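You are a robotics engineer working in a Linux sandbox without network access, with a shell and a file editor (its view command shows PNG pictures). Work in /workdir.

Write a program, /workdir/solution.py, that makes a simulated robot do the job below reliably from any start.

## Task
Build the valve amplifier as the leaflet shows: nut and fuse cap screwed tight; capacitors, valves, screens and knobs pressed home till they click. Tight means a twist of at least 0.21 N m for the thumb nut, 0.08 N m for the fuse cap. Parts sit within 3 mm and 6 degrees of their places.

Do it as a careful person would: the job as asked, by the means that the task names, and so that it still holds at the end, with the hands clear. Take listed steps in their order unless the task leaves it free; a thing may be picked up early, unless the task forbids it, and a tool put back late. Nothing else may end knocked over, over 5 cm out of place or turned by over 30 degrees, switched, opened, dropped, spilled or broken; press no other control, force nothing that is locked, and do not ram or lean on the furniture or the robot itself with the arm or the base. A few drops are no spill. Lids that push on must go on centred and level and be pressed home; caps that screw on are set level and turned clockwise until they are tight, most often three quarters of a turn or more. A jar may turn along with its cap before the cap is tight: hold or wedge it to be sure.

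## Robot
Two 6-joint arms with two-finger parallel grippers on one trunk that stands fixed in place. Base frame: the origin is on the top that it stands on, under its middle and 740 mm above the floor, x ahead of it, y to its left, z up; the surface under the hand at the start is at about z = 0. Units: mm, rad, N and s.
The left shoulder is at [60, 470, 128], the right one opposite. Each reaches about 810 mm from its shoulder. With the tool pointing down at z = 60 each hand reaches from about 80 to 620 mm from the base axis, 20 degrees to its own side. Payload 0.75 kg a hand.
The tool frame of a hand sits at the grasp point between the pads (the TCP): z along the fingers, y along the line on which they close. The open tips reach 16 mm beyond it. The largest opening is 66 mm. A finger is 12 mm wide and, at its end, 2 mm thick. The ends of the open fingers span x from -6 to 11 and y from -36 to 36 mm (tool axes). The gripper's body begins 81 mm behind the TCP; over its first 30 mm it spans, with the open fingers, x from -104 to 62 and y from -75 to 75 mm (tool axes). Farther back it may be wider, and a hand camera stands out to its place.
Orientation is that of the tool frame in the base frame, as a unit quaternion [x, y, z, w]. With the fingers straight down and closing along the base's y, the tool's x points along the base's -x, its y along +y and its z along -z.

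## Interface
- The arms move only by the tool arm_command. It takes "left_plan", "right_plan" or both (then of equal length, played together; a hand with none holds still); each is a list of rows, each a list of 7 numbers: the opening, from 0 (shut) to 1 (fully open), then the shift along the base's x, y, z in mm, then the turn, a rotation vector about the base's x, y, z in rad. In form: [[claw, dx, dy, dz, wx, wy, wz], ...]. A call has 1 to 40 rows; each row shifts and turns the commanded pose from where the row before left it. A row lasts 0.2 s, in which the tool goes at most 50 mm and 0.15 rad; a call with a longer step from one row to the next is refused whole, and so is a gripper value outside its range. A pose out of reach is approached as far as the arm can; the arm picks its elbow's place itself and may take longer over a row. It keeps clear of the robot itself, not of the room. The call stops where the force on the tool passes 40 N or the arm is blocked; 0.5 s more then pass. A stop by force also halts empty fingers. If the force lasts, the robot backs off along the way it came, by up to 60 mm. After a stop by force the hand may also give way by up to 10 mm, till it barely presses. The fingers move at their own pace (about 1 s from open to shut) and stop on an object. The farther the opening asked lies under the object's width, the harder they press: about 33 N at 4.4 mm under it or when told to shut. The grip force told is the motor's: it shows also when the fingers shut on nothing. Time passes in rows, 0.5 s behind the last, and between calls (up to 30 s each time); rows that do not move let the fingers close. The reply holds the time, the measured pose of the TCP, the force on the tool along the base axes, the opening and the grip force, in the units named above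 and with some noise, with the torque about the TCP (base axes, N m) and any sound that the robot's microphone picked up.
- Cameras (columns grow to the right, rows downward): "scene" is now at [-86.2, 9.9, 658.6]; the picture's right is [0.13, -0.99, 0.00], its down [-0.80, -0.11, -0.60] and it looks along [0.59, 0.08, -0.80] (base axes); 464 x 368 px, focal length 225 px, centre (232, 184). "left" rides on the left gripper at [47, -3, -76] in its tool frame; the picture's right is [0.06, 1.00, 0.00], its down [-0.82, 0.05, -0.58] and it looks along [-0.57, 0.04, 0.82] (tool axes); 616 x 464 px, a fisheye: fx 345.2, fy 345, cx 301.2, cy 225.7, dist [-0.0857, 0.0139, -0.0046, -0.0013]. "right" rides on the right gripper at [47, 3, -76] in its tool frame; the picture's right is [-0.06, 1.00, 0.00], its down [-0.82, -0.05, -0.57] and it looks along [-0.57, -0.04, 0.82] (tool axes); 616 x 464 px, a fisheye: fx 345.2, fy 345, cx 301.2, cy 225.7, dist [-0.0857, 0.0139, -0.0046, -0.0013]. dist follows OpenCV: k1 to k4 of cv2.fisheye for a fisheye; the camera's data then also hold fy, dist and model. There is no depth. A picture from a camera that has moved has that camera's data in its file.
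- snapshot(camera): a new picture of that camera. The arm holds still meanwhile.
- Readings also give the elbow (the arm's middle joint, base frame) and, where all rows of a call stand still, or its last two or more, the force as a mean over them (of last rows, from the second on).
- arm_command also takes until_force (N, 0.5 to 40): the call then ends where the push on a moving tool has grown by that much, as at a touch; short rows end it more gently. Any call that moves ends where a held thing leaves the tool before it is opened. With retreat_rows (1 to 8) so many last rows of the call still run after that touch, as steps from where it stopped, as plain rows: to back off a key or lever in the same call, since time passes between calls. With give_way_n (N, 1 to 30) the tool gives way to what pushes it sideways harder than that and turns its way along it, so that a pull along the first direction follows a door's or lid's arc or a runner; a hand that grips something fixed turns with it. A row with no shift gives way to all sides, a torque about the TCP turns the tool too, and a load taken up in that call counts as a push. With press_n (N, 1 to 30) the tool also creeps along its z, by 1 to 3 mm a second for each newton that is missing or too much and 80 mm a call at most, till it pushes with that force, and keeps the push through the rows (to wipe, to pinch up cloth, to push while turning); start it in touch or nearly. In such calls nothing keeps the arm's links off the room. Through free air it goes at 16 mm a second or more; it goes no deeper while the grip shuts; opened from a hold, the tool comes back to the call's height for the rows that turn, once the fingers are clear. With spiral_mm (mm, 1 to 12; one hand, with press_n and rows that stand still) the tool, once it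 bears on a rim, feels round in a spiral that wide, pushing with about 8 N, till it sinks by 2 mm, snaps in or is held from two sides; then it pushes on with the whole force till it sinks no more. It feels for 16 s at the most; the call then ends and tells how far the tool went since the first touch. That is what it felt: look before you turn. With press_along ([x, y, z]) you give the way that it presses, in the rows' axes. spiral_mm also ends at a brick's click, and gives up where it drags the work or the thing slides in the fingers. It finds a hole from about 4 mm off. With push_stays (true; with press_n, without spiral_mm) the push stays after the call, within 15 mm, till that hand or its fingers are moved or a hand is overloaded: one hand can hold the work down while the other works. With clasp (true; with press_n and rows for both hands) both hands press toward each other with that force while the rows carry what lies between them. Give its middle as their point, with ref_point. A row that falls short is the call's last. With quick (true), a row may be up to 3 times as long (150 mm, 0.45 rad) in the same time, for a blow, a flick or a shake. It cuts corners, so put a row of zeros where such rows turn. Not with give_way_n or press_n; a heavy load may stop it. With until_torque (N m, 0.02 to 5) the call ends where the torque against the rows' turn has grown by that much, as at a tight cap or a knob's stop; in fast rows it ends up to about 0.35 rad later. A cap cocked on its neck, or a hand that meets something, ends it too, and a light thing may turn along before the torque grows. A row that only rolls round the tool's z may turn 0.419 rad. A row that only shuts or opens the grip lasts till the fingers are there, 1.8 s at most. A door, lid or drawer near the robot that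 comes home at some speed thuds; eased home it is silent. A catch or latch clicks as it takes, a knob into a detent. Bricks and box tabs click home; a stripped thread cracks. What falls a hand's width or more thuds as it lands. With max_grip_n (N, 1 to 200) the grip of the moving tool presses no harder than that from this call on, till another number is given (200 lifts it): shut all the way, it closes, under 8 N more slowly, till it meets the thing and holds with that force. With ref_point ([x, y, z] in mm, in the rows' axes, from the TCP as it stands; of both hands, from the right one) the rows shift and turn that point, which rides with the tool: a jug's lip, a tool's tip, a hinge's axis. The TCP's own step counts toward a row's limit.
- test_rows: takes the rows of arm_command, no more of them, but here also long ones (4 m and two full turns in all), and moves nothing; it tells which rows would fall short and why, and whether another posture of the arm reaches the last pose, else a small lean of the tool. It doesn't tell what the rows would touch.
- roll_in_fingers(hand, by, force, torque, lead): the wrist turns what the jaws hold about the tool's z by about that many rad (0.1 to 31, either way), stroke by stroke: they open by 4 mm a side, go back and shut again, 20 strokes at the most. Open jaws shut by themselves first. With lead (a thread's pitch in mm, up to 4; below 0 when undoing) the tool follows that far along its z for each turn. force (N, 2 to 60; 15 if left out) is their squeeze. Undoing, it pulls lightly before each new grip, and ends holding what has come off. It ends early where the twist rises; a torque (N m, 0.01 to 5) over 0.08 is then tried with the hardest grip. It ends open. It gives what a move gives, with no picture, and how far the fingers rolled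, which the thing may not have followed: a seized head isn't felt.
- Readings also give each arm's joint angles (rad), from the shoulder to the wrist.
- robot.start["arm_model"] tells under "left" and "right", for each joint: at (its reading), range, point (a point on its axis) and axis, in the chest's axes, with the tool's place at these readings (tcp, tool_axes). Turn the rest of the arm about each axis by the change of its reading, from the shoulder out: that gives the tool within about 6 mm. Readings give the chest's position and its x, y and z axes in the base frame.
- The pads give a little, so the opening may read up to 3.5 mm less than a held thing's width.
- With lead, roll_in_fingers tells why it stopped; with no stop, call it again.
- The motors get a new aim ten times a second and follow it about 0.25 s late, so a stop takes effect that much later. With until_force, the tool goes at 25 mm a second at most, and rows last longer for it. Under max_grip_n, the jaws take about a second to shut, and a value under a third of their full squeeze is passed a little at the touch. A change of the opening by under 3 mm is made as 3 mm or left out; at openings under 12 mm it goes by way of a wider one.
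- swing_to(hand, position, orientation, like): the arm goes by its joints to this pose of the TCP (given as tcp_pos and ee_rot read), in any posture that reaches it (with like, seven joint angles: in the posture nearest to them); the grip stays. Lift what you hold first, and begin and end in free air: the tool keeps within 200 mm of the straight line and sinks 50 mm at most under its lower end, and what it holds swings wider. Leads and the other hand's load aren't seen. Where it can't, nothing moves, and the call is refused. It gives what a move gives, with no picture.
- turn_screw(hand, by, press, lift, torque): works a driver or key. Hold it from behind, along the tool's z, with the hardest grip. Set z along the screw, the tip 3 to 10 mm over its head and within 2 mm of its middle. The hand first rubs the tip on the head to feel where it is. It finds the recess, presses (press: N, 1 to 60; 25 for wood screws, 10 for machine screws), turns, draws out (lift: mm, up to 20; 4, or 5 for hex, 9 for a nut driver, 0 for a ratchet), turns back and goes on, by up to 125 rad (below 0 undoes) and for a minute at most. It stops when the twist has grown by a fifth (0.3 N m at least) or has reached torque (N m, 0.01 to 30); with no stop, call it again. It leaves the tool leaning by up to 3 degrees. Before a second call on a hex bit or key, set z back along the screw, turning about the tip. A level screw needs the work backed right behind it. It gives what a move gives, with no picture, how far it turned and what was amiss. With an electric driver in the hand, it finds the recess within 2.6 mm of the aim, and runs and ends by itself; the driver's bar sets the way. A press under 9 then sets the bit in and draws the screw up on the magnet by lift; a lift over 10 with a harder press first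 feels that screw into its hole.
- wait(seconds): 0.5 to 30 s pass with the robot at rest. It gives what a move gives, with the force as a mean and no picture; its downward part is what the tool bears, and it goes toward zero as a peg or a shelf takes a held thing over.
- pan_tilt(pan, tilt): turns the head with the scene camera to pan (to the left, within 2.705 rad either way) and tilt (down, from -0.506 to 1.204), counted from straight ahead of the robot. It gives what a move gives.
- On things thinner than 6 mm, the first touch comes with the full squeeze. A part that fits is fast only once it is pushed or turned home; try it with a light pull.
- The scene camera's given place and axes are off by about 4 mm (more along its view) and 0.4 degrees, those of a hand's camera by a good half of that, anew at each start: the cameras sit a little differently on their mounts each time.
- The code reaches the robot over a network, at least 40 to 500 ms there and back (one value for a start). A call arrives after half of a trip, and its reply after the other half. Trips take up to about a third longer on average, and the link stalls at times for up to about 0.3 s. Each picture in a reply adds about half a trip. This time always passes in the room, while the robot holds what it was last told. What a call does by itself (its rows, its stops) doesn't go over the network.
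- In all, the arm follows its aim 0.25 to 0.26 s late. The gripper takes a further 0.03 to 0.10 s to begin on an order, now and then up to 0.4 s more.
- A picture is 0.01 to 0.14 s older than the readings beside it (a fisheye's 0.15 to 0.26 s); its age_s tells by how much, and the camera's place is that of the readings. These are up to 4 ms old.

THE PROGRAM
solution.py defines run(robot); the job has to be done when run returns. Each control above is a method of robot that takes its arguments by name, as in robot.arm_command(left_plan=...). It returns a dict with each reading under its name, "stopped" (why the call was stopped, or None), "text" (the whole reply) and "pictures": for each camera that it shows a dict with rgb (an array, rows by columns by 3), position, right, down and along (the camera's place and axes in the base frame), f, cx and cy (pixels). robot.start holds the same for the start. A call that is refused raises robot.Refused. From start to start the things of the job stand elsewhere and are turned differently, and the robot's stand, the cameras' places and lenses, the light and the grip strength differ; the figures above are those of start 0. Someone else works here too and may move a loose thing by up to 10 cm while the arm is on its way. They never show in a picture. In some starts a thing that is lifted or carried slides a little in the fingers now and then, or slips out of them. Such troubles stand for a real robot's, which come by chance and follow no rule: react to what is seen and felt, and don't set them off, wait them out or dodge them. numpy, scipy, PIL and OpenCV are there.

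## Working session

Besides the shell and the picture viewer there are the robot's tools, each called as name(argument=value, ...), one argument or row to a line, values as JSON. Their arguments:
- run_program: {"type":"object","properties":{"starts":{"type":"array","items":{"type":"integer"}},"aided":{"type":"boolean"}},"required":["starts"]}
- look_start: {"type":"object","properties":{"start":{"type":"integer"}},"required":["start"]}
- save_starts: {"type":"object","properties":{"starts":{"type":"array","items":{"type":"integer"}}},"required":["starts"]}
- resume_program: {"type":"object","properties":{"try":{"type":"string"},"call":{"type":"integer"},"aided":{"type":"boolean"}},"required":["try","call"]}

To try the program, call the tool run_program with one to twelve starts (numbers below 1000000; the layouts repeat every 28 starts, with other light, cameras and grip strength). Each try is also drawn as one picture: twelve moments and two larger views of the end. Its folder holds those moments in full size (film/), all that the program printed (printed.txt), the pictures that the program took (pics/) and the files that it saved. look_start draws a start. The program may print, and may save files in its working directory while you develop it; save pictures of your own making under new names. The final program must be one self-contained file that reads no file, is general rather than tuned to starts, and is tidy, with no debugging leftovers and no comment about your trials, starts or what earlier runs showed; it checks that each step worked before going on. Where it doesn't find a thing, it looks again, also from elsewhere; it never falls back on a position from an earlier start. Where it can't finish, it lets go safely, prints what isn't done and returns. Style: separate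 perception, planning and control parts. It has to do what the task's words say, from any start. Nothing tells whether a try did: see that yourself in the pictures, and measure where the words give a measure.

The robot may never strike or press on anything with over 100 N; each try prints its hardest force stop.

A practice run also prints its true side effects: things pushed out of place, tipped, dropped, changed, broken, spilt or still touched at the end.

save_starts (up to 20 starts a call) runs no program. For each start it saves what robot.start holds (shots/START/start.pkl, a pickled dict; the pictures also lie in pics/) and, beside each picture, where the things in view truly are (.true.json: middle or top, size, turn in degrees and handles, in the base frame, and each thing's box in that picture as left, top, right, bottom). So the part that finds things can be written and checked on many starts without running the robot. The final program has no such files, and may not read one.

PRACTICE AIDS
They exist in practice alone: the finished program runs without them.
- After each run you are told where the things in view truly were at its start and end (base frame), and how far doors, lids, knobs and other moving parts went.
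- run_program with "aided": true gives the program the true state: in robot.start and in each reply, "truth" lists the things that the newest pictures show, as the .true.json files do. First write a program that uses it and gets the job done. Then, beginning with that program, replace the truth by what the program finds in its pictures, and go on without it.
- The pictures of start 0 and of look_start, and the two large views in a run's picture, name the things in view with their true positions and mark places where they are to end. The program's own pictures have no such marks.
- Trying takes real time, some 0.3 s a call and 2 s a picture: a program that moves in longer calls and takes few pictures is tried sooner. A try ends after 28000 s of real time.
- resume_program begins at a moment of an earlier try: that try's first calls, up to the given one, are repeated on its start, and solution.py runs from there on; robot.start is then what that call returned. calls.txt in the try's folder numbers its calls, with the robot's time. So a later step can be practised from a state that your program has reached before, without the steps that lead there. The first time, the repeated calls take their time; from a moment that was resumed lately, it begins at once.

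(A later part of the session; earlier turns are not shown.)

run_program(
  starts=[321,322,323,324,327,330,331,333,335,341,345,346],
  aided=true,
)

```text
start 321: the program ran to its end; ended at 1973 s after 1026 calls; force stops 0; side effects: none; picture: runs/024_start321/film.png
truly, at the start (base frame, mm): amplifier chassis middle [341.0, 41.0, 46.0], turned -94.0 degrees; ring transformer middle [246.0, 513.0, 15.0], turned -157.0 degrees; clamp disc middle [129.0, 244.0, 6.0], turned -84.0 degrees; fuse middle [308.0, -169.0, 20.0], turned -87.0 degrees; thumb nut middle [552.0, -332.0, 7.0], turned -135.0 degrees; blue capacitor middle [281.0, -241.0, 15.0], turned 127.0 degrees; blue capacitor middle [140.0, 26.0, 15.0], turned -38.0 degrees; red rectifier valve middle [371.0, -214.0, 13.0], turned 89.0 degrees; large black valve middle [367.0, 345.0, 16.0], turned 69.0 degrees; large black valve middle [574.0, 426.0, 16.0], turned 142.0 degrees; small green valve middle [267.0, 277.0, 10.0], turned -171.0 degrees; valve screen middle [117.0, -230.0, 15.0], turned 177.0 degrees; small green valve middle [536.0, -243.0, 10.0], turned -53.0 degrees; valve screen middle [150.0, 120.0, 15.0], turned 47.0 degrees; small green valve middle [440.0, 252.0, 10.0], turned 158.0 degrees; valve screen middle [449.0, -173.0, 15.0], turned -179.0 degrees
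truly, at the end (base frame, mm): amplifier chassis middle [341.0, 41.0, 46.0], turned -94.0 degrees; ring transformer middle [407.0, 145.0, 55.0], turned 93.0 degrees; clamp disc middle [407.0, 146.0, 75.0], turned 82.0 degrees; thumb nut middle [408.0, 145.0, 88.0], turned -109.0 degrees; blue capacitor middle [400.0, -8.0, 63.0], turned -26.0 degrees; blue capacitor middle [404.0, 57.0, 63.0], turned -95.0 degrees; red rectifier valve middle [344.0, 176.0, 71.0], turned -39.0 degrees; large black valve middle [329.0, -37.0, 80.0], turned 126.0 degrees; large black valve middle [326.0, -93.0, 80.0], turned 111.0 degrees; small green valve middle [337.0, 70.0, 63.0], turned 47.0 degrees; valve screen middle [340.0, 122.0, 66.0], turned 2.0 degrees; valve screen middle [337.0, 70.0, 66.0], turned -62.0 degrees; small green valve middle [340.0, 122.0, 63.0], turned -125.0 degrees; valve screen middle [333.0, 18.0, 66.0], turned -10.0 degrees; red knob middle [280.0, 116.0, 50.0], turned 21.0 degrees; blue knob middle [275.0, 46.0, 50.0], turned 58.0 degrees
The amplifier is built.

start 322: the program ran to its end; ended at 1856 s after 958 calls; force stops 0; side effects: none; picture: runs/024_start322/film.png
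truly, at the start (base frame, mm): amplifier chassis middle [348.0, 50.0, 46.0], turned -90.0 degrees; ring transformer middle [363.0, 343.0, 15.0], turned -96.0 degrees; clamp disc middle [169.0, 210.0, 6.0], turned 141.0 degrees; fuse middle [391.0, -196.0, 20.0], turned -90.0 degrees; thumb nut middle [335.0, -237.0, 7.0], turned 111.0 degrees; blue capacitor middle [259.0, -216.0, 15.0], turned 16.0 degrees; blue capacitor middle [580.0, -233.0, 15.0], turned -8.0 degrees; red rectifier valve middle [206.0, -119.0, 13.0], turned -105.0 degrees; large black valve middle [255.0, 467.0, 16.0], turned 169.0 degrees; large black valve middle [357.0, 512.0, 16.0], turned 33.0 degrees; small green valve middle [324.0, 267.0, 10.0], turned 135.0 degrees; valve screen middle [164.0, 56.0, 15.0], turned 141.0 degrees; small green valve middle [317.0, -311.0, 10.0], turned -69.0 degrees; valve screen middle [447.0, 434.0, 15.0], turned 177.0 degrees; small green valve middle [397.0, 256.0, 10.0], turned -17.0 degrees; valve screen middle [389.0, -289.0, 15.0], turned -81.0 degrees
truly, at the end (base frame, mm): amplifier chassis middle [347.0, 49.0, 46.0], turned -90.0 degrees; ring transformer middle [407.0, 157.0, 55.0], turned -142.0 degrees; clamp disc middle [407.0, 158.0, 75.0], turned -80.0 degrees; thumb nut middle [407.0, 157.0, 88.0], turned 101.0 degrees; blue capacitor middle [409.0, 69.0, 63.0], turned 0.0 degrees; blue capacitor middle [408.0, 4.0, 63.0], turned -36.0 degrees; red rectifier valve middle [342.0, 184.0, 71.0], turned -13.0 degrees; large black valve middle [340.0, -29.0, 80.0], turned 13.0 degrees; large black valve middle [340.0, -85.0, 80.0], turned 126.0 degrees; small green valve middle [341.0, 130.0, 63.0], turned 0.0 degrees; valve screen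 middle [341.0, 130.0, 66.0], turned 164.0 degrees; valve screen middle [341.0, 78.0, 66.0], turned 7.0 degrees; small green valve middle [341.0, 78.0, 63.0], turned -52.0 degrees; valve screen middle [340.0, 26.0, 66.0], turned -14.0 degrees; red knob middle [281.0, 120.0, 50.0], turned -155.0 degrees; blue knob middle [281.0, 50.0, 50.0], turned 51.0 degrees
The amplifier is built.

start 323: the program ran to its end; ended at 2233 s after 1092 calls; force stops 0; side effects: none; picture: runs/024_start323/film.png
truly, at the start (base frame, mm): amplifier chassis middle [394.0, 44.0, 46.0], turned -90.0 degrees; ring transformer middle [571.0, 356.0, 15.0], turned 174.0 degrees; clamp disc middle [339.0, 263.0, 6.0], turned 88.0 degrees; fuse middle [257.0, -116.0, 20.0], turned -107.0 degrees; thumb nut middle [182.0, -314.0, 7.0], turned 172.0 degrees; blue capacitor middle [502.0, -184.0, 15.0], turned 58.0 degrees; blue capacitor middle [423.0, -317.0, 15.0], turned -50.0 degrees; red rectifier valve middle [226.0, -42.0, 13.0], turned -117.0 degrees; large black valve middle [465.0, 276.0, 16.0], turned 85.0 degrees; large black valve middle [129.0, 126.0, 16.0], turned -67.0 degrees; valve screen middle [325.0, -257.0, 15.0], turned 64.0 degrees; small green valve middle [510.0, -239.0, 10.0], turned 6.0 degrees; valve screen middle [118.0, 292.0, 15.0], turned 121.0 degrees; small green valve middle [211.0, 182.0, 10.0], turned -76.0 degrees; valve screen middle [591.0, -169.0, 15.0], turned -179.0 degrees; red knob middle [136.0, -135.0, 10.0], turned 170.0 degrees
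truly, at the end (base frame, mm): amplifier chassis middle [393.0, 44.0, 46.0], turned -90.0 degrees; ring transformer middle [454.0, 152.0, 55.0], turned -29.0 degrees; clamp disc middle [453.0, 152.0, 75.0], turned 73.0 degrees; thumb nut middle [454.0, 152.0, 88.0], turned 160.0 degrees; blue capacitor middle [455.0, 64.0, 63.0], turned -149.0 degrees; blue capacitor middle [455.0, -1.0, 63.0], turned 81.0 degrees; red rectifier valve middle [388.0, 178.0, 71.0], turned -173.0 degrees; large black valve middle [465.0, 276.0, 16.0], turned 85.0 degrees; large black valve middle [340.0, -48.0, 56.0], turned -21.0 degrees; valve screen middle [388.0, 124.0, 66.0], turned 80.0 degrees; valve screen middle [388.0, 72.0, 66.0], turned -114.0 degrees; valve screen middle [387.0, 20.0, 66.0], turned 176.0 degrees; red knob middle [136.0, -135.0, 10.0], turned 170.0 degrees; blue knob middle [273.0, 303.0, 10.0], turned 93.0 degrees; yellow knob middle [236.0, -191.0, 10.0], turned -19.0 degrees; fuse cap middle [455.0, -74.0, 64.0], turned -131.0 degrees
GIVEN UP the black valve is not in the fingers
Stopped, since the black valve is not in the fingers. Not done: V5, V6, GAIN, TONE, LEVEL.

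start 324: the program ran to its end; ended at 2195 s after 1033 calls; force stops 0; side effects: none; picture: runs/024_start324/film.png
truly, at the start (base frame, mm): amplifier chassis middle [348.0, 50.0, 46.0], turned -90.0 degrees; ring transformer middle [571.0, 433.0, 15.0], turned 69.0 degrees; clamp disc middle [85.0, 157.0, 6.0], turned -159.0 degrees; fuse middle [209.0, -92.0, 20.0], turned -63.0 degrees; thumb nut middle [417.0, -253.0, 7.0], turned 107.0 degrees; blue capacitor middle [203.0, -195.0, 15.0], turned -143.0 degrees; blue capacitor middle [104.0, -280.0, 15.0], turned -49.0 degrees; red rectifier valve middle [519.0, -259.0, 13.0], turned -105.0 degrees; large black valve middle [244.0, 260.0, 16.0], turned 126.0 degrees; large black valve middle [445.0, 295.0, 16.0], turned 112.0 degrees; small green valve middle [374.0, 477.0, 10.0], turned -148.0 degrees; valve screen middle [291.0, -336.0, 15.0], turned -28.0 degrees; small green valve middle [454.0, -185.0, 10.0], turned -116.0 degrees; valve screen middle [342.0, 306.0, 15.0], turned -137.0 degrees; small green valve middle [243.0, 338.0, 10.0], turned -152.0 degrees; valve screen middle [449.0, -344.0, 15.0], turned 21.0 degrees
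truly, at the end (base frame, mm): amplifier chassis middle [348.0, 50.0, 46.0], turned -90.0 degrees; ring transformer middle [407.0, 158.0, 55.0], turned 8.0 degrees; clamp disc middle [407.0, 159.0, 75.0], turned 80.0 degrees; thumb nut middle [408.0, 158.0, 88.0], turned 160.0 degrees; blue capacitor middle [410.0, 70.0, 63.0], turned -44.0 degrees; blue capacitor middle [410.0, 5.0, 63.0], turned 104.0 degrees; red rectifier valve middle [342.0, 184.0, 71.0], turned -16.0 degrees; large black valve middle [342.0, -29.0, 80.0], turned 0.0 degrees; large black valve middle [342.0, -85.0, 80.0], turned 0.0 degrees; valve screen middle [342.0, 130.0, 66.0], turned 22.0 degrees; valve screen middle [342.0, 78.0, 66.0], turned -26.0 degrees; valve screen middle [342.0, 26.0, 66.0], turned 14.0 degrees; red knob middle [282.0, 120.0, 50.0], turned -159.0 degrees; blue knob middle [282.0, 50.0, 50.0], turned 147.0 degrees; yellow knob middle [282.0, -20.0, 50.0], turned -54.0 degrees; fuse cap middle [410.0, -68.0, 64.0], turned -44.0 degrees
The amplifier is built.

start 327: the program ran to its end; ended at 2049 s after 1049 calls; force stops 0; side effects: none; picture: runs/024_start327/film.png
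truly, at the start (base frame, mm): amplifier chassis middle [195.0, 196.0, 46.0], turned 0.0 degrees; ring transformer middle [310.0, 609.0, 15.0], turned 12.0 degrees; clamp disc middle [506.0, 530.0, 6.0], turned 101.0 degrees; fuse middle [307.0, 41.0, 20.0], turned -81.0 degrees; thumb nut middle [350.0, -87.0, 7.0], turned 32.0 degrees; blue capacitor middle [475.0, 233.0, 15.0], turned 58.0 degrees; blue capacitor middle [455.0, -27.0, 15.0], turned 12.0 degrees; red rectifier valve middle [553.0, -98.0, 13.0], turned 120.0 degrees; large black valve middle [359.0, 462.0, 16.0], turned -65.0 degrees; large black valve middle [445.0, 303.0, 16.0], turned 20.0 degrees; small green valve middle [290.0, 458.0, 10.0], turned -123.0 degrees; valve screen middle [370.0, -189.0, 15.0], turned 75.0 degrees; small green valve middle [459.0, 96.0, 10.0], turned 75.0 degrees; valve screen middle [503.0, 444.0, 15.0], turned 47.0 degrees; small green valve middle [419.0, 579.0, 10.0], turned -54.0 degrees; valve screen middle [232.0, 31.0, 15.0], turned -145.0 degrees
truly, at the end (base frame, mm): amplifier chassis middle [195.0, 196.0, 46.0], turned 0.0 degrees; ring transformer middle [88.0, 256.0, 55.0], turned -101.0 degrees; clamp disc middle [88.0, 256.0, 75.0], turned 9.0 degrees; thumb nut middle [88.0, 257.0, 88.0], turned 12.0 degrees; blue capacitor middle [176.0, 258.0, 63.0], turned 30.0 degrees; blue capacitor middle [241.0, 258.0, 63.0], turned 53.0 degrees; red rectifier valve middle [61.0, 191.0, 71.0], turned -21.0 degrees; large black valve middle [330.0, 189.0, 80.0], turned -134.0 degrees; large black valve middle [274.0, 189.0, 80.0], turned -129.0 degrees; small green valve middle [115.0, 191.0, 63.0], turned 35.0 degrees; valve screen middle [115.0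, 191.0, 66.0], turned 14.0 degrees; small green valve middle [167.0, 190.0, 63.0], turned -79.0 degrees; valve screen middle [167.0, 190.0, 66.0], turned -32.0 degrees; valve screen middle [219.0, 190.0, 66.0], turned 17.0 degrees; red knob middle [125.0, 130.0, 50.0], turned -55.0 degrees; blue knob middle [195.0, 130.0, 50.0], turned 18.0 degrees
The amplifier is built.

start 330: the program ran to its end; ended at 2276 s after 1133 calls; force stops 1, the hardest at 40 N; side effects: none; picture: runs/024_start330/film.png
truly, at the start (base frame, mm): amplifier chassis middle [298.0, 0.0, 46.0], turned -90.0 degrees; ring transformer middle [162.0, 304.0, 15.0], turned -106.0 degrees; clamp disc middle [299.0, 319.0, 6.0], turned 115.0 degrees; fuse middle [252.0, -206.0, 20.0], turned -102.0 degrees; thumb nut middle [431.0, -316.0, 7.0], turned -86.0 degrees; blue capacitor middle [224.0, -264.0, 15.0], turned -87.0 degrees; blue capacitor middle [135.0, 29.0, 15.0], turned -45.0 degrees; red rectifier valve middle [339.0, -208.0, 13.0], turned -146.0 degrees; large black valve middle [475.0, 426.0, 16.0], turned -52.0 degrees; large black valve middle [344.0, 231.0, 16.0], turned -95.0 degrees; small green valve middle [456.0, 257.0, 10.0], turned -90.0 degrees; valve screen middle [502.0, -289.0, 15.0], turned 166.0 degrees; small green valve middle [410.0, -194.0, 10.0], turned -70.0 degrees; valve screen middle [61.0, 135.0, 15.0], turned 42.0 degrees; small green valve middle [587.0, 241.0, 10.0], turned 81.0 degrees; valve screen middle [324.0, -286.0, 15.0], turned 72.0 degrees
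truly, at the end (base frame, mm): amplifier chassis middle [298.0, 0.0, 46.0], turned -90.0 degrees; ring transformer middle [358.0, 108.0, 55.0], turned -113.0 degrees; clamp disc middle [357.0, 108.0, 75.0], turned -75.0 degrees; thumb nut middle [358.0, 108.0, 88.0], turned -88.0 degrees; blue capacitor middle [360.0, -45.0, 63.0], turned 103.0 degrees; blue capacitor middle [360.0, 20.0, 63.0], turned 49.0 degrees; red rectifier valve middle [292.0, 134.0, 71.0], turned 43.0 degrees; large black valve middle [292.0, -135.0, 80.0], turned 113.0 degrees; large black valve middle [292.0, -79.0, 80.0], turned 6.0 degrees; small green valve middle [292.0, 80.0, 63.0], turned -70.0 degrees; valve screen middle [292.0, 80.0, 66.0], turned -18.0 degrees; small green valve middle [292.0, 28.0, 63.0], turned 157.0 degrees; valve screen middle [292.0, 28.0, 66.0], turned -61.0 degrees; valve screen middle [292.0, -24.0, 66.0], turned 75.0 degrees; red knob middle [232.0, 70.0, 50.0], turned -169.0 degrees; blue knob middle [232.0, 0.0, 50.0], turned -105.0 degrees
The amplifier is built.

start 331: the program ran to its end; ended at 1713 s after 878 calls; force stops 0; side effects: none; picture: runs/024_start331/film.png
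truly, at the start (base frame, mm): amplifier chassis middle [193.0, 60.0, 46.0], turned 101.0 degrees; ring transformer middle [564.0, 308.0, 15.0], turned 93.0 degrees; clamp disc middle [499.0, 417.0, 6.0], turned 3.0 degrees; fuse middle [373.0, -206.0, 20.0], turned -105.0 degrees; thumb nut middle [415.0, -13.0, 7.0], turned -95.0 degrees; blue capacitor middle [121.0, -193.0, 15.0], turned -163.0 degrees; blue capacitor middle [458.0, -104.0, 15.0], turned 81.0 degrees; red rectifier valve middle [543.0, -362.0, 13.0], turned -69.0 degrees; large black valve middle [269.0, 336.0, 16.0], turned 135.0 degrees; large black valve middle [93.0, 309.0, 16.0], turned -101.0 degrees; small green valve middle [386.0, 125.0, 10.0], turned 67.0 degrees; valve screen middle [302.0, -283.0, 15.0], turned -88.0 degrees; small green valve middle [367.0, -72.0, 10.0], turned 165.0 degrees; valve screen middle [326.0, 443.0, 15.0], turned 84.0 degrees; small green valve middle [447.0, 67.0, 10.0], turned -68.0 degrees; valve screen middle [503.0, -239.0, 15.0], turned 103.0 degrees
truly, at the end (base frame, mm): amplifier chassis middle [193.0, 60.0, 46.0], turned 101.0 degrees; ring transformer middle [154.0, -58.0, 55.0], turned 28.0 degrees; clamp disc middle [154.0, -57.0, 75.0], turned -9.0 degrees; thumb nut middle [154.0, -57.0, 88.0], turned -88.0 degrees; blue capacitor middle [136.0, 29.0, 63.0], turned -98.0 degrees; blue capacitor middle [124.0, 93.0, 63.0], turned -94.0 degrees; red rectifier valve middle [224.0, -71.0, 71.0], turned 56.0 degrees; large black valve middle [174.0, 194.0, 80.0], turned 6.0 degrees; large black valve middle [184.0, 139.0, 80.0], turned -12.0 degrees; valve screen middle [214.0, -18.0, 66.0], turned 23.0 degrees; valve screen middle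 [204.0, 34.0, 66.0], turned -71.0 degrees; small green valve middle [194.0, 85.0, 63.0], turned 35.0 degrees; valve screen middle [194.0, 85.0, 66.0], turned -26.0 degrees; red knob middle [271.0, 3.0, 50.0], turned -15.0 degrees; blue knob middle [258.0, 72.0, 50.0], turned -19.0 degrees; yellow knob middle [245.0, 141.0, 50.0], turned 41.0 degrees
The amplifier is built.

start 333: the program ran to its end; ended at 1692 s after 874 calls; force stops 0; side effects: none; picture: runs/024_start333/film.png
truly, at the start (base frame, mm): amplifier chassis middle [327.0, 293.0, 46.0], turned 96.0 degrees; ring transformer middle [412.0, 577.0, 15.0], turned -98.0 degrees; clamp disc middle [326.0, 723.0, 6.0], turned -9.0 degrees; fuse middle [305.0, 92.0, 20.0], turned -88.0 degrees; thumb nut middle [444.0, -155.0, 7.0], turned -12.0 degrees; blue capacitor middle [557.0, -62.0, 15.0], turned -166.0 degrees; blue capacitor middle [307.0, 30.0, 15.0], turned 137.0 degrees; red rectifier valve middle [294.0, -61.0, 13.0], turned -170.0 degrees; large black valve middle [520.0, 581.0, 16.0], turned -27.0 degrees; large black valve middle [177.0, 563.0, 16.0], turned 6.0 degrees; small green valve middle [482.0, 306.0, 10.0], turned 137.0 degrees; valve screen middle [512.0, 12.0, 15.0], turned -12.0 degrees; small green valve middle [244.0, 34.0, 10.0], turned -6.0 degrees; valve screen middle [677.0, 612.0, 15.0], turned 149.0 degrees; small green valve middle [586.0, 676.0, 10.0], turned -47.0 degrees; valve screen middle [469.0, -71.0, 15.0], turned -87.0 degrees
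truly, at the end (base frame, mm): amplifier chassis middle [327.0, 293.0, 46.0], turned 96.0 degrees; ring transformer middle [278.0, 180.0, 55.0], turned -137.0 degrees; clamp disc middle [279.0, 179.0, 75.0], turned -78.0 degrees; thumb nut middle [279.0, 179.0, 88.0], turned 40.0 degrees; blue capacitor middle [260.0, 331.0, 63.0], turned -42.0 degrees; blue capacitor middle [267.0, 267.0, 63.0], turned 35.0 degrees; red rectifier valve middle [347.0, 160.0, 71.0], turned -129.0 degrees; large black valve middle [318.0, 428.0, 80.0], turned -54.0 degrees; large black valve middle [324.0, 372.0, 80.0], turned -12.0 degrees; valve screen middle [341.0, 214.0, 66.0], turned -160.0 degrees; valve screen middle [336.0, 266.0, 66.0], turned -69.0 degrees; valve screen middle [330.0, 318.0, 66.0], turned -121.0 degrees; red knob middle [400.0, 230.0, 50.0], turned -148.0 degrees; blue knob middle [392.0, 300.0, 50.0], turned -132.0 degrees; yellow knob middle [385.0, 370.0, 50.0], turned 135.0 degrees; fuse cap middle [253.0, 404.0, 64.0], turned -178.0 degrees
The amplifier is built.

start 335: the program ran to its end; ended at 1930 s after 1016 calls; force stops 0; side effects: none; picture: runs/024_start335/film.png
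truly, at the start (base frame, mm): amplifier chassis middle [303.0, 144.0, 46.0], turned 176.0 degrees; ring transformer middle [310.0, 311.0, 15.0], turned -151.0 degrees; clamp disc middle [454.0, 393.0, 6.0], turned 180.0 degrees; fuse middle [269.0, -38.0, 20.0], turned -71.0 degrees; thumb nut middle [331.0, 2.0, 7.0], turned -9.0 degrees; blue capacitor middle [389.0, -84.0, 15.0], turned -173.0 degrees; blue capacitor middle [414.0, -223.0, 15.0], turned -88.0 degrees; red rectifier valve middle [157.0, -59.0, 13.0], turned -57.0 degrees; large black valve middle [95.0, 327.0, 16.0], turned -75.0 degrees; large black valve middle [370.0, 541.0, 16.0], turned -89.0 degrees; small green valve middle [275.0, 415.0, 10.0], turned -33.0 degrees; valve screen middle [437.0, -148.0, 15.0], turned -161.0 degrees; small green valve middle [393.0, -291.0, 10.0], turned 106.0 degrees; valve screen middle [207.0, 516.0, 15.0], turned 178.0 degrees; small green valve middle [297.0, 566.0, 10.0], turned -100.0 degrees; valve screen middle [571.0, -128.0, 15.0], turned -143.0 degrees
truly, at the end (base frame, mm): amplifier chassis middle [303.0, 144.0, 46.0], turned 176.0 degrees; ring transformer middle [407.0, 77.0, 55.0], turned -65.0 degrees; clamp disc middle [407.0, 77.0, 75.0], turned 38.0 degrees; thumb nut middle [407.0, 76.0, 88.0], turned 89.0 degrees; blue capacitor middle [319.0, 80.0, 63.0], turned 66.0 degrees; blue capacitor middle [254.0, 85.0, 63.0], turned 77.0 degrees; red rectifier valve middle [437.0, 140.0, 71.0], turned -39.0 degrees; large black valve middle [225.0, 155.0, 80.0], turned -19.0 degrees; large black valve middle [169.0, 159.0, 80.0], turned -54.0 degrees; valve screen middle [384.0, 144.0, 66.0], turned 154.0 degrees; valve screen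 middle [332.0, 148.0, 66.0], turned 29.0 degrees; valve screen middle [280.0, 151.0, 66.0], turned 141.0 degrees; red knob middle [378.0, 205.0, 50.0], turned 77.0 degrees; blue knob middle [308.0, 210.0, 50.0], turned 86.0 degrees; yellow knob middle [238.0, 214.0, 50.0], turned -109.0 degrees; fuse cap middle [181.0, 90.0, 64.0], turned 90.0 degrees
The amplifier is built.

start 341: the program ran to its end; ended at 2151 s after 944 calls; force stops 0; side effects: none; picture: runs/024_start341/film.png
truly, at the start (base frame, mm): amplifier chassis middle [379.0, 64.0, 46.0], turned -86.0 degrees; ring transformer middle [550.0, 350.0, 15.0], turned 9.0 degrees; clamp disc middle [345.0, 311.0, 6.0], turned 82.0 degrees; fuse middle [307.0, -145.0, 20.0], turned -94.0 degrees; thumb nut middle [226.0, -127.0, 7.0], turned -131.0 degrees; blue capacitor middle [254.0, -204.0, 15.0], turned 101.0 degrees; blue capacitor middle [376.0, -252.0, 15.0], turned 41.0 degrees; red rectifier valve middle [406.0, -169.0, 13.0], turned 88.0 degrees; large black valve middle [163.0, 222.0, 16.0], turned 6.0 degrees; large black valve middle [251.0, 444.0, 16.0], turned 71.0 degrees; small green valve middle [343.0, 402.0, 10.0], turned -152.0 degrees; valve screen middle [277.0, -287.0, 15.0], turned 134.0 degrees; small green valve middle [544.0, -341.0, 10.0], turned -22.0 degrees; valve screen middle [495.0, 445.0, 15.0], turned 11.0 degrees; small green valve middle [237.0, 347.0, 10.0], turned 106.0 degrees; valve screen middle [449.0, -292.0, 15.0], turned 93.0 degrees
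truly, at the end (base frame, mm): amplifier chassis middle [376.0, 62.0, 46.0], turned -87.0 degrees; ring transformer middle [431.0, 173.0, 55.0], turned -50.0 degrees; clamp disc middle [430.0, 173.0, 75.0], turned -51.0 degrees; thumb nut middle [431.0, 173.0, 88.0], turned -109.0 degrees; blue capacitor middle [440.0, 20.0, 63.0], turned 78.0 degrees; blue capacitor middle [437.0, 85.0, 63.0], turned 16.0 degrees; red rectifier valve middle [364.0, 196.0, 71.0], turned -37.0 degrees; large black valve middle [374.0, -17.0, 80.0], turned -32.0 degrees; large black valve middle [376.0, -73.0, 80.0], turned -27.0 degrees; valve screen middle [366.0, 142.0, 66.0], turned -23.0 degrees; valve screen middle [369.0, 90.0, 66.0], turned -62.0 degrees; small green valve middle [366.0, 142.0, 63.0], turned 41.0 degrees; valve screen middle [371.0, 38.0, 66.0], turned -39.0 degrees; red knob middle [307.0, 129.0, 50.0], turned 44.0 degrees; blue knob middle [310.0, 59.0, 50.0], turned 159.0 degrees; yellow knob middle [313.0, -11.0, 50.0], turned 99.0 degrees
The amplifier is built.

start 345: the program ran to its end; ended at 738 s after 325 calls; force stops 0; side effects: none; picture: runs/024_start345/film.png
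truly, at the start (base frame, mm): amplifier chassis middle [235.0, 74.0, 46.0], turned 2.0 degrees; ring transformer middle [359.0, 274.0, 15.0], turned -121.0 degrees; clamp disc middle [225.0, 264.0, 6.0], turned 164.0 degrees; fuse middle [363.0, -186.0, 20.0], turned -126.0 degrees; thumb nut middle [437.0, -277.0, 7.0], turned -100.0 degrees; blue capacitor middle [468.0, -48.0, 15.0], turned 93.0 degrees; blue capacitor middle [501.0, -140.0, 15.0], turned 6.0 degrees; red rectifier valve middle [160.0, -121.0, 13.0], turned -1.0 degrees; large black valve middle [599.0, 377.0, 16.0], turned 14.0 degrees; large black valve middle [389.0, 366.0, 16.0], turned -147.0 degrees; small green valve middle [295.0, 434.0, 10.0], turned -71.0 degrees; valve screen middle [263.0, -292.0, 15.0], turned 71.0 degrees; small green valve middle [327.0, -93.0, 10.0], turned 103.0 degrees; valve screen middle [495.0, 385.0, 15.0], turned -54.0 degrees; small green valve middle [494.0, 197.0, 10.0], turned 121.0 degrees; valve screen middle [421.0, -144.0, 15.0], turned -90.0 degrees
truly, at the end (base frame, mm): amplifier chassis middle [235.0, 74.0, 46.0], turned 2.0 degrees; ring transformer middle [125.0, 130.0, 55.0], turned -134.0 degrees; clamp disc middle [125.0, 131.0, 75.0], turned 136.0 degrees; fuse middle [363.0, -194.0, 18.0], turned 166.0 degrees; thumb nut middle [125.0, 131.0, 88.0], turned 147.0 degrees; blue capacitor middle [468.0, -48.0, 15.0], turned 93.0 degrees; blue capacitor middle [501.0, -140.0, 15.0], turned 6.0 degrees; red rectifier valve middle [160.0, -121.0, 13.0], turned -1.0 degrees; large black valve middle [599.0, 377.0, 16.0], turned 14.0 degrees; large black valve middle [389.0, 366.0, 16.0], turned -147.0 degrees; small green valve middle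 [295.0, 434.0, 10.0], turned -71.0 degrees; valve screen middle [263.0, -292.0, 15.0], turned 71.0 degrees; small green valve middle [327.0, -93.0, 10.0], turned 103.0 degrees; valve screen middle [495.0, 385.0, 15.0], turned -54.0 degrees; small green valve middle [494.0, 197.0, 10.0], turned 121.0 degrees; valve screen middle [421.0, -144.0, 15.0], turned -90.0 degrees
GIVEN UP the fuse is not in the fingers
Stopped, since the fuse is not in the fingers. Not done: fuse, fuse cap, C1, C2, V2, V3, V4, screen V2, screen V3, screen V4, V1, V5, V6, GAIN, TONE, LEVEL.

start 346: the program ran to its end; ended at 1803 s after 924 calls; force stops 1, the hardest at 40 N; side effects: none; picture: runs/024_start346/film.png
truly, at the start (base frame, mm): amplifier chassis middle [291.0, 70.0, 46.0], turned 2.0 degrees; ring transformer middle [422.0, 300.0, 15.0], turned -106.0 degrees; clamp disc middle [256.0, 338.0, 6.0], turned 168.0 degrees; fuse middle [333.0, -92.0, 20.0], turned -60.0 degrees; thumb nut middle [660.0, -237.0, 7.0], turned -7.0 degrees; blue capacitor middle [189.0, -123.0, 15.0], turned 69.0 degrees; blue capacitor middle [308.0, -236.0, 15.0], turned -115.0 degrees; red rectifier valve middle [428.0, -100.0, 13.0], turned -41.0 degrees; large black valve middle [317.0, 482.0, 16.0], turned 118.0 degrees; large black valve middle [420.0, 383.0, 16.0], turned -4.0 degrees; small green valve middle [658.0, 318.0, 10.0], turned 173.0 degrees; valve screen middle [103.0, -289.0, 15.0], turned 53.0 degrees; small green valve middle [470.0, -241.0, 10.0], turned -58.0 degrees; valve screen middle [72.0, 142.0, 15.0], turned 39.0 degrees; small green valve middle [339.0, 276.0, 10.0], turned 22.0 degrees; valve screen middle [577.0, -248.0, 15.0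], turned 164.0 degrees
truly, at the end (base frame, mm): amplifier chassis middle [291.0, 70.0, 46.0], turned 2.0 degrees; ring transformer middle [182.0, 126.0, 55.0], turned -150.0 degrees; clamp disc middle [182.0, 127.0, 75.0], turned -154.0 degrees; thumb nut middle [182.0, 127.0, 88.0], turned 118.0 degrees; blue capacitor middle [270.0, 131.0, 63.0], turned 117.0 degrees; blue capacitor middle [335.0, 133.0, 63.0], turned 137.0 degrees; red rectifier valve middle [158.0, 60.0, 71.0], turned -51.0 degrees; large black valve middle [426.0, 68.0, 80.0], turned -74.0 degrees; large black valve middle [370.0, 66.0, 80.0], turned -36.0 degrees; small green valve middle [315.0, 64.0, 63.0], turned 16.0 degrees; valve screen middle [212.0, 61.0, 66.0], turned 136.0 degrees; small green valve middle [264.0, 63.0, 63.0], turned 21.0 degrees; valve screen middle [264.0, 63.0, 66.0], turned -80.0 degrees; small green valve middle [212.0, 61.0, 63.0], turned -57.0 degrees; valve screen middle [315.0, 64.0, 66.0], turned -28.0 degrees; red knob middle [223.0, 2.0, 50.0], turned -172.0 degrees
The amplifier is built.
```

```bash
cd /workdir/runs; for r in 024*; do echo "$r: $(grep -h "=====\|TROUBLE\|SPIRAL\|TRAVEL STOP\|ON TOP\|steady\|search\|stop" $r/notes.txt | sed -E 's/^\[([0-9]+) [0-9]+s\] /\1 /; s/[0-9]+ ===== (screen |fuse |clamp |thumb )?/|/; s/[0-9]+ ON TOP/top/; s/[0-9]+ steady.*/st/; s/transformer/tr/' | grep -v "torque grew\|push grew\|push on the" | cut -c1-90 | tr '\n' ' ')"; done
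```

```text
024_start321: |tr |disc |nut 109     stopped in row 8 (right hand): the force on the tool changed by as much as was ask |fuse |cap 254     stopped in row 4 (left hand): the force on the tool changed by as much as was aske 255     stopped in row 9 (left hand): the force on the tool changed by as much as was aske 266 TROUBLE the fuse cap is not in the fingers 277 search fuse cap 150 [(([203.9,  -5.1,  13.5]), 'standing', np.float64(0.41))] 277 TROUBLE the fuse cap is not where it was |C1 363     stopped in row 8 (left hand): the force on the tool changed by as much as was aske |C2 399     stopped in row 7 (right hand): the force on the tool changed by as much as was ask |V2 446     stopped in row 9 (left hand): the force on the tool changed by as much as was aske 459     stopped in row 7 (left hand): the force on the tool changed by as much as was aske |V3 499     stopped in row 7 (left hand): the force on the tool changed by as much as was aske |V4 539     stopped in row 7 (right hand): the force on the tool changed by as much as was ask |V2 581     stopped in row 7 (left hand): the force on the tool changed by as much as was aske top top st |V3 |V2 673     stopped in row 9 (right hand): the force on the tool changed by as much as was ask top top st |V4 |V2 764     stopped in row 8 (right hand): the force on the tool changed by as much as was ask |V1 808     stopped in row 11 (right hand): the force on the tool changed by as much as was as |V5 851     stopped in row 9 (left hand): the force on the tool changed by as much as was aske |V6 893     stopped in row 13 (left hand): the force on the tool changed by as much as was ask 906     stopped in row 10 (left hand): the force on the tool changed by as much as was ask |GAIN |TONE |LEVEL 
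024_start322: |tr |disc |nut 101     stopped in row 9 (right hand): the force on the tool changed by as much as was ask 111 TROUBLE the thumb nut is not in the fingers 123 search thumb nut 150 [(([123.3,   6.5,   7. ]), 'standing', np.float64(0.4))] 123 TROUBLE the thumb nut is not where it was |fuse |cap 258     stopped in row 11 (left hand): the force on the tool changed by as much as was ask |C1 336     stopped in row 8 (right hand): the force on the tool changed by as much as was ask |C2 397     stopped in row 8 (right hand): the force on the tool changed by as much as was ask 412     stopped in row 12 (right hand): the force on the tool changed by as much as was as |V2 452     stopped in row 8 (left hand): the force on the tool changed by as much as was aske 465     stopped in row 8 (left hand): the force on the tool changed by as much as was aske |V3 505     stopped in row 11 (left hand): the force on the tool changed by as much as was ask |V4 543     stopped in row 11 (right hand): the force on the tool changed by as much as was as |V2 584     stopped in row 8 (left hand): the force on the tool changed by as much as was aske |V3 top top st |V4 |V3 724     stopped in row 7 (left hand): the force on the tool changed by as much as was aske |V1 770     stopped in row 9 (right hand): the force on the tool changed by as much as was ask |V5 807     stopped in row 8 (left hand): the force on the tool changed by as much as was aske |V6 848     stopped in row 9 (left hand): the force on the tool changed by as much as was aske |GAIN |TONE |LEVEL 
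024_start323: |tr |disc |nut 108     stopped in row 8 (right hand): the force on the tool changed by as much as was ask |fuse |cap 256     stopped in row 6 (left hand): the force on the tool changed by as much as was aske |C1 340     stopped in row 8 (right hand): the force on the tool changed by as much as was ask |C2 415     stopped in row 9 (right hand): the force on the tool changed by as much as was ask |V2 455     stopped in row 8 (left hand): the force on the tool changed by as much as was aske |V3 |V4 536     stopped in row 8 (left hand): the force on the tool changed by as much as was aske 549     stopped in row 8 (left hand): the force on the tool changed by as much as was aske |V2 598     stopped in row 8 (left hand): the force on the tool changed by as much as was aske top top st |V3 |V2 688     stopped in row 10 (right hand): the force on the tool changed by as much as was as |V4 746 search valve screen 2000 [(([ 594.5, -166.4,   14.5]), 'lying', np.float64(0.33))] 761     stopped in row 12 (right hand): the force on the tool changed by as much as was as 774     stopped in row 9 (right hand): the force on the tool changed by as much as was ask |V1 816     stopped in row 13 (left hand): the force on the tool changed by as much as was ask |V5 856     stopped in row 7 (left hand): the force on the tool changed by as much as was aske 918 SPIRAL 957 SPIRAL 1016 SPIRAL top top st |V6 1046 TROUBLE the black valve is not in the fingers 1055 TROUBLE the black valve is not in the fingers 1063 TROUBLE the black valve is not in the fingers 1071 TROUBLE the black valve is not in the fingers 1080 TROUBLE the black valve is not in the fingers 1088 TROUBLE the black valve is not in the fingers 
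024_start324: |tr |disc |nut 106     stopped in row 8 (right hand): the force on the tool changed by as much as was ask |fuse |cap 236     stopped in row 13 (left hand): the force on the tool changed by as much as was ask 246 TROUBLE the fuse cap is not in the fingers 257 search fuse cap 150 [(([ 43.6, -62.8,  13.5]), 'standing', np.float64(0.52))] 257 TROUBLE the fuse cap is not where it was 269 TROUBLE the fuse cap is not in the fingers 284 TROUBLE the fuse cap is not in the fingers 297     stopped in row 9 (right hand): the force on the tool changed by as much as was ask |C1 386     stopped in row 9 (right hand): the force on the tool changed by as much as was ask |C2 426     stopped in row 8 (right hand): the force on the tool changed by as much as was ask 439     stopped in row 10 (right hand): the force on the tool changed by as much as was as |V2 478     stopped in row 7 (left hand): the force on the tool changed by as much as was aske |V3 517     stopped in row 7 (right hand): the force on the tool changed by as much as was ask |V4 557     stopped in row 8 (left hand): the force on the tool changed by as much as was aske |V2 596     stopped in row 11 (left hand): the force on the tool changed by as much as was ask top top st |V3 |V2 709     stopped in row 11 (right hand): the force on the tool changed by as much as was as |V4 772     stopped in row 8 (right hand): the force on the tool changed by as much as was ask |V1 818     stopped in row 9 (right hand): the force on the tool changed by as much as was ask |V5 856     stopped in row 10 (left hand): the force on the tool changed by as much as was ask 869     stopped in row 9 (left hand): the force on the tool changed by as much as was aske |V6 916     stopped in row 9 (left hand): the force on the tool changed by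 as much as was aske |GAIN |TONE 981 TRAVEL STOP 22 |LEVEL 
024_start327: |tr |disc |nut 103     stopped in row 7 (right hand): the force on the tool changed by as much as was ask |fuse |cap 231 TRAVEL STOP 22 246     stopped in row 8 (left hand): the force on the tool changed by as much as was aske |C1 327     stopped in row 6 (left hand): the force on the tool changed by as much as was aske |C2 366     stopped in row 9 (left hand): the force on the tool changed by as much as was aske |V2 404     stopped in row 10 (left hand): the force on the tool changed by as much as was ask |V3 443     stopped in row 8 (right hand): the force on the tool changed by as much as was ask |V4 482     stopped in row 7 (left hand): the force on the tool changed by as much as was aske |V2 519     stopped in row 7 (left hand): the force on the tool changed by as much as was aske 520     stopped in row 5 (left hand): the force on the tool changed by as much as was aske 521     stopped in row 5 (left hand): the force on the tool changed by as much as was aske top top st |V3 top top st |V4 |V2 671     stopped in row 8 (right hand): the force on the tool changed by as much as was ask 688     stopped in row 11 (left hand): the force on the tool changed by as much as was ask |V3 731     stopped in row 8 (left hand): the force on the tool changed by as much as was aske |V1 775 TROUBLE the red valve is not in the fingers 781 TRAVEL STOP 22 790 search red valve 150 [(([530. , -58.7,  13. ]), 'lying', np.float64(0.71))] 790 TROUBLE the red valve is not where it was 804     stopped in row 9 (right hand): the force on the tool changed by as much as was ask 821     stopped in row 8 (right hand): the force on the tool changed by as much as was ask |V5 885     stopped in row 8 (left hand): the force on the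 tool changed by as much as was aske 898     stopped in row 9 (left hand): the force on the tool changed by as much as was aske |V6 940     stopped in row 8 (left hand): the force on the tool changed by as much as was aske |GAIN |TONE |LEVEL 
024_start330: |tr |disc |nut 111     stopped in row 9 (right hand): the force on the tool changed by as much as was ask 121 TROUBLE the thumb nut is not in the fingers 133 search thumb nut 150 [(([ 70. , -33.3,   7. ]), 'upside down', np.float64(0.68))] 133 TROUBLE the thumb nut is not where it was 133 TROUBLE no thumb nut is to be seen where a hand gets at it 162 search thumb nut 2000 [(([ 69.1, -34.6,   7. ]), 'standing', np.float64(0.46))] 173     stopped in row 7 (left hand): the force on the tool changed by as much as was aske |fuse |cap 311     stopped in row 12 (left hand): the force on the tool changed by as much as was ask |C1 384     stopped in row 8 (left hand): the force on the tool changed by as much as was aske 398     stopped in row 8 (left hand): the force on the tool changed by as much as was aske |C2 434     stopped in row 8 (right hand): the force on the tool changed by as much as was ask |V2 471     stopped in row 7 (left hand): the force on the tool changed by as much as was aske |V3 526     stopped in row 9 (right hand): the force on the tool changed by as much as was ask 539     stopped in row 8 (right hand): the force on the tool changed by as much as was ask |V4 577     stopped in row 15 (left hand): the arm was blocked (hand on something outside); th 577 TRAVEL STOP 22 581     stopped in row 14 (left hand): the force on the tool changed by as much as was ask 594     stopped in row 8 (left hand): the force on the tool changed by as much as was aske |V2 634     stopped in row 8 (left hand): the force on the tool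 changed by as much as was aske 648     stopped in row 8 (left hand): the force on the tool changed by as much as was aske top top st |V3 |V2 top top st |V4 |V2 827     stopped in row 5 (right hand): the force on the tool passed its limit at 40 N (the 830     stopped in row 5 (right hand): the arm was blocked (hand on something outside); th 830 TROUBLE the right hand does not get where it is to be 844     stopped in row 8 (right hand): the force on the tool changed by as much as was ask |V1 884     stopped in row 9 (right hand): the force on the tool changed by as much as was ask 896     stopped in row 10 (right hand): the force on the tool changed by as much as was as 907 TROUBLE the red valve is not in the fingers 917 search red valve 150 [(([102.8, -92.7,  13. ]), 'lying', np.float64(0.51))] 917 TROUBLE the red valve is not where it was 928     stopped in row 8 (right hand): the force on the tool changed by as much as was ask 946     stopped in row 10 (left hand): the force on the tool changed by as much as was ask |V5 984     stopped in row 9 (left hand): the force on the tool changed by as much as was aske |V6 1028     stopped in row 8 (left hand): the force on the tool changed by as much as was ask |GAIN |TONE |LEVEL 
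024_start331: |tr |disc |nut |fuse |cap |C1 275 TROUBLE the capacitor is not in the fingers 286 search capacitor 150 [(([ 174.4, -134.8,   15. ]), 'lying', np.float64(0.64))] 286 TROUBLE the capacitor is not where it was 297     stopped in row 10 (right hand): the force on the tool changed by as much as was as |C2 344     stopped in row 11 (right hand): the force on the tool changed by as much as was as |V2 381     stopped in row 9 (right hand): the force on the tool changed by as much as was ask |V3 421     stopped in row 7 (left hand): the force on the tool changed by as much as was aske |V4 460     stopped in row 9 (left hand): the force on the tool changed by as much as was aske |V2 498     stopped in row 8 (right hand): the force on the tool changed by as much as was ask |V3 539     stopped in row 9 (right hand): the force on the tool changed by as much as was ask top top st |V4 |V3 624     stopped in row 7 (left hand): the force on the tool changed by as much as was aske |V1 665     stopped in row 10 (right hand): the force on the tool changed by as much as was as |V5 706     stopped in row 8 (left hand): the force on the tool changed by as much as was aske 719     stopped in row 8 (left hand): the force on the tool changed by as much as was aske |V6 756     stopped in row 8 (left hand): the force on the tool changed by as much as was aske |GAIN |TONE |LEVEL 
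024_start333: |tr |disc |nut 102     stopped in row 7 (right hand): the force on the tool changed by as much as was ask |fuse |cap |C1 294     stopped in row 7 (left hand): the force on the tool changed by as much as was aske |C2 329     stopped in row 7 (left hand): the force on the tool changed by as much as was aske |V2 370     stopped in row 8 (left hand): the force on the tool changed by as much as was aske 382     stopped in row 8 (left hand): the force on the tool changed by as much as was aske |V3 422     stopped in row 8 (left hand): the force on the tool changed by as much as was aske |V4 463     stopped in row 8 (left hand): the force on the tool changed by as much as was aske |V2 499     stopped in row 8 (left hand): the force on the tool changed by as much as was aske |V3 544     stopped in row 8 (left hand): the force on the tool changed by as much as was aske top top st |V4 |V3 628     stopped in row 9 (left hand): the force on the tool changed by as much as was aske 640     stopped in row 8 (left hand): the force on the tool changed by as much as was aske |V1 683     stopped in row 8 (right hand): the force on the tool changed by as much as was ask |V5 721     stopped in row 8 (left hand): the force on the tool changed by as much as was aske 734     stopped in row 8 (left hand): the force on the tool changed by as much as was aske |V6 771     stopped in row 9 (left hand): the force on the tool changed by as much as was aske |GAIN |TONE |LEVEL 
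024_start335: |tr |disc |nut |fuse |cap 227 TROUBLE the fuse cap is not in the fingers 238 search fuse cap 150 [(([364.4, 317. ,  13.5]), 'standing', np.float64(0.5))] 238 TROUBLE the fuse cap is not where it was |C1 318     stopped in row 8 (right hand): the force on the tool changed by as much as was ask 319     stopped in row 5 (right hand): the force on the tool changed by as much as was ask 320     stopped in row 5 (right hand): the force on the tool changed by as much as was ask |C2 363     stopped in row 7 (right hand): the force on the tool changed by as much as was ask |V2 401     stopped in row 8 (left hand): the force on the tool changed by as much as was aske 414     stopped in row 8 (left hand): the force on the tool changed by as much as was aske |V3 454     stopped in row 8 (left hand): the force on the tool changed by as much as was aske |V4 502     stopped in row 8 (right hand): the force on the tool changed by as much as was ask 516     stopped in row 10 (right hand): the force on the tool changed by as much as was as |V2 571     stopped in row 8 (right hand): the force on the tool changed by as much as was ask 584     stopped in row 8 (right hand): the force on the tool changed by as much as was ask |V3 628     stopped in row 9 (right hand): the force on the tool changed by as much as was ask 642     stopped in row 8 (right hand): the force on the tool changed by as much as was ask top top st |V4 |V3 724     stopped in row 8 (left hand): the force on the tool changed by as much as was aske |V1 770     stopped in row 8 (right hand): the force on the tool changed by as much as was ask |V5 818     stopped in row 9 (left hand): the force on the tool changed by as much as was aske 831     stopped in row 8 (left hand): the force on the tool changed by as much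 as was aske |V6 871     stopped in row 8 (left hand): the force on the tool changed by as much as was aske |GAIN 913     stopped in row 9 (right hand): the force on the tool changed by as much as was ask |TONE |LEVEL 982     stopped in row 8 (right hand): the force on the tool changed by as much as was ask 
024_start341: |tr 57 search ring tr 150 [(([566.6, 450.7,  15. ]), 'standing', np.float64(0.77))] 57 TROUBLE the ring tr is not where it was |disc |nut 109     stopped in row 9 (right hand): the force on the tool changed by as much as was ask |fuse |cap 248     stopped in row 8 (left hand): the force on the tool changed by as much as was aske |C1 340     stopped in row 7 (right hand): the force on the tool changed by as much as was ask |C2 386     stopped in row 3 (right hand): the force on the tool changed by as much as was ask 387     stopped in row 9 (right hand): the force on the tool changed by as much as was ask |V2 454     stopped in row 7 (left hand): the force on the tool changed by as much as was aske |V3 491     stopped in row 7 (left hand): the force on the tool changed by as much as was aske |V4 533     stopped in row 9 (right hand): the force on the tool changed by as much as was ask |V2 575     stopped in row 11 (left hand): the force on the tool changed by as much as was ask top top st |V3 |V2 660     stopped in row 8 (right hand): the force on the tool changed by as much as was ask |V4 699     stopped in row 7 (right hand): the force on the tool changed by as much as was ask |V1 745     stopped in row 8 (right hand): the force on the tool changed by as much as was ask |V5 783     stopped in row 12 (left hand): the force on the tool changed by as much as was ask 796 TRAVEL STOP 22 |V6 829     stopped in row 8 (left hand): the force on the tool changed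 by as much as was aske |GAIN |TONE |LEVEL 
024_start345: |tr 65 TROUBLE the ring tr is not in the fingers 76 search ring tr 150 [(([383.5, 221.6,  15. ]), 'standing', np.float64(0.5))] 76 TROUBLE the ring tr is not where it was |disc |nut 127     stopped in row 9 (right hand): the force on the tool changed by as much as was ask |fuse 260 TROUBLE the right arm does not reach that far 266     stopped in row 8 (right hand): the force on the tool changed by as much as was ask 267     stopped in row 3 (right hand): the force on the tool changed by as much as was ask 268     stopped in row 4 (right hand): the force on the tool changed by as much as was ask 277 TROUBLE the fuse is not in the fingers 287 TROUBLE the fuse is not in the fingers 297 TROUBLE the fuse is not in the fingers 310 TROUBLE the fuse is not in the fingers 321 TROUBLE the fuse is not in the fingers 
024_start346: |tr |disc |nut 113     stopped in row 10 (right hand): the force on the tool changed by as much as was as |fuse |cap |C1 306     stopped in row 6 (right hand): the force on the tool changed by as much as was ask 307     stopped in row 4 (right hand): the force on the tool changed by as much as was ask 308     stopped in row 4 (right hand): the force on the tool changed by as much as was ask |C2 350     stopped in row 4 (right hand): the force on the tool changed by as much as was ask 351     stopped in row 4 (right hand): the force on the tool changed by as much as was ask 352     stopped in row 3 (right hand): the force on the tool changed by as much as was ask |V2 391     stopped in row 7 (left hand): the force on the tool changed by as much as was aske |V3 434     stopped in row 7 (right hand): the force on the tool changed by as much as was ask 435     stopped in row 5 (right hand): the force on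 the tool changed by as much as was ask 436     stopped in row 4 (right hand): the force on the tool changed by as much as was ask 463     heard: snap | stopped in row 7 (right hand): the force on the tool passed its limi |V4 481     stopped in row 7 (left hand): the force on the tool changed by as much as was aske 495     stopped in row 8 (left hand): the force on the tool changed by as much as was aske |V2 532     stopped in row 7 (left hand): the force on the tool changed by as much as was aske top top st |V3 |V2 617     stopped in row 8 (right hand): the force on the tool changed by as much as was ask 630     stopped in row 7 (right hand): the force on the tool changed by as much as was ask 642 TRAVEL STOP 22 |V4 674     stopped in row 8 (right hand): the force on the tool changed by as much as was ask 687     stopped in row 5 (right hand): the force on the tool changed by as much as was ask 688     stopped in row 4 (right hand): the force on the tool changed by as much as was ask 689     stopped in row 4 (right hand): the force on the tool changed by as much as was ask |V1 735     stopped in row 6 (right hand): the force on the tool changed by as much as was ask 736     stopped in row 5 (right hand): the force on the tool changed by as much as was ask 737     stopped in row 6 (right hand): the force on the tool changed by as much as was ask |V5 780     stopped in row 11 (left hand): the force on the tool changed by as much as was ask |V6 818     stopped in row 9 (left hand): the force on the tool changed by as much as was aske |GAIN |TONE |LEVEL 
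```

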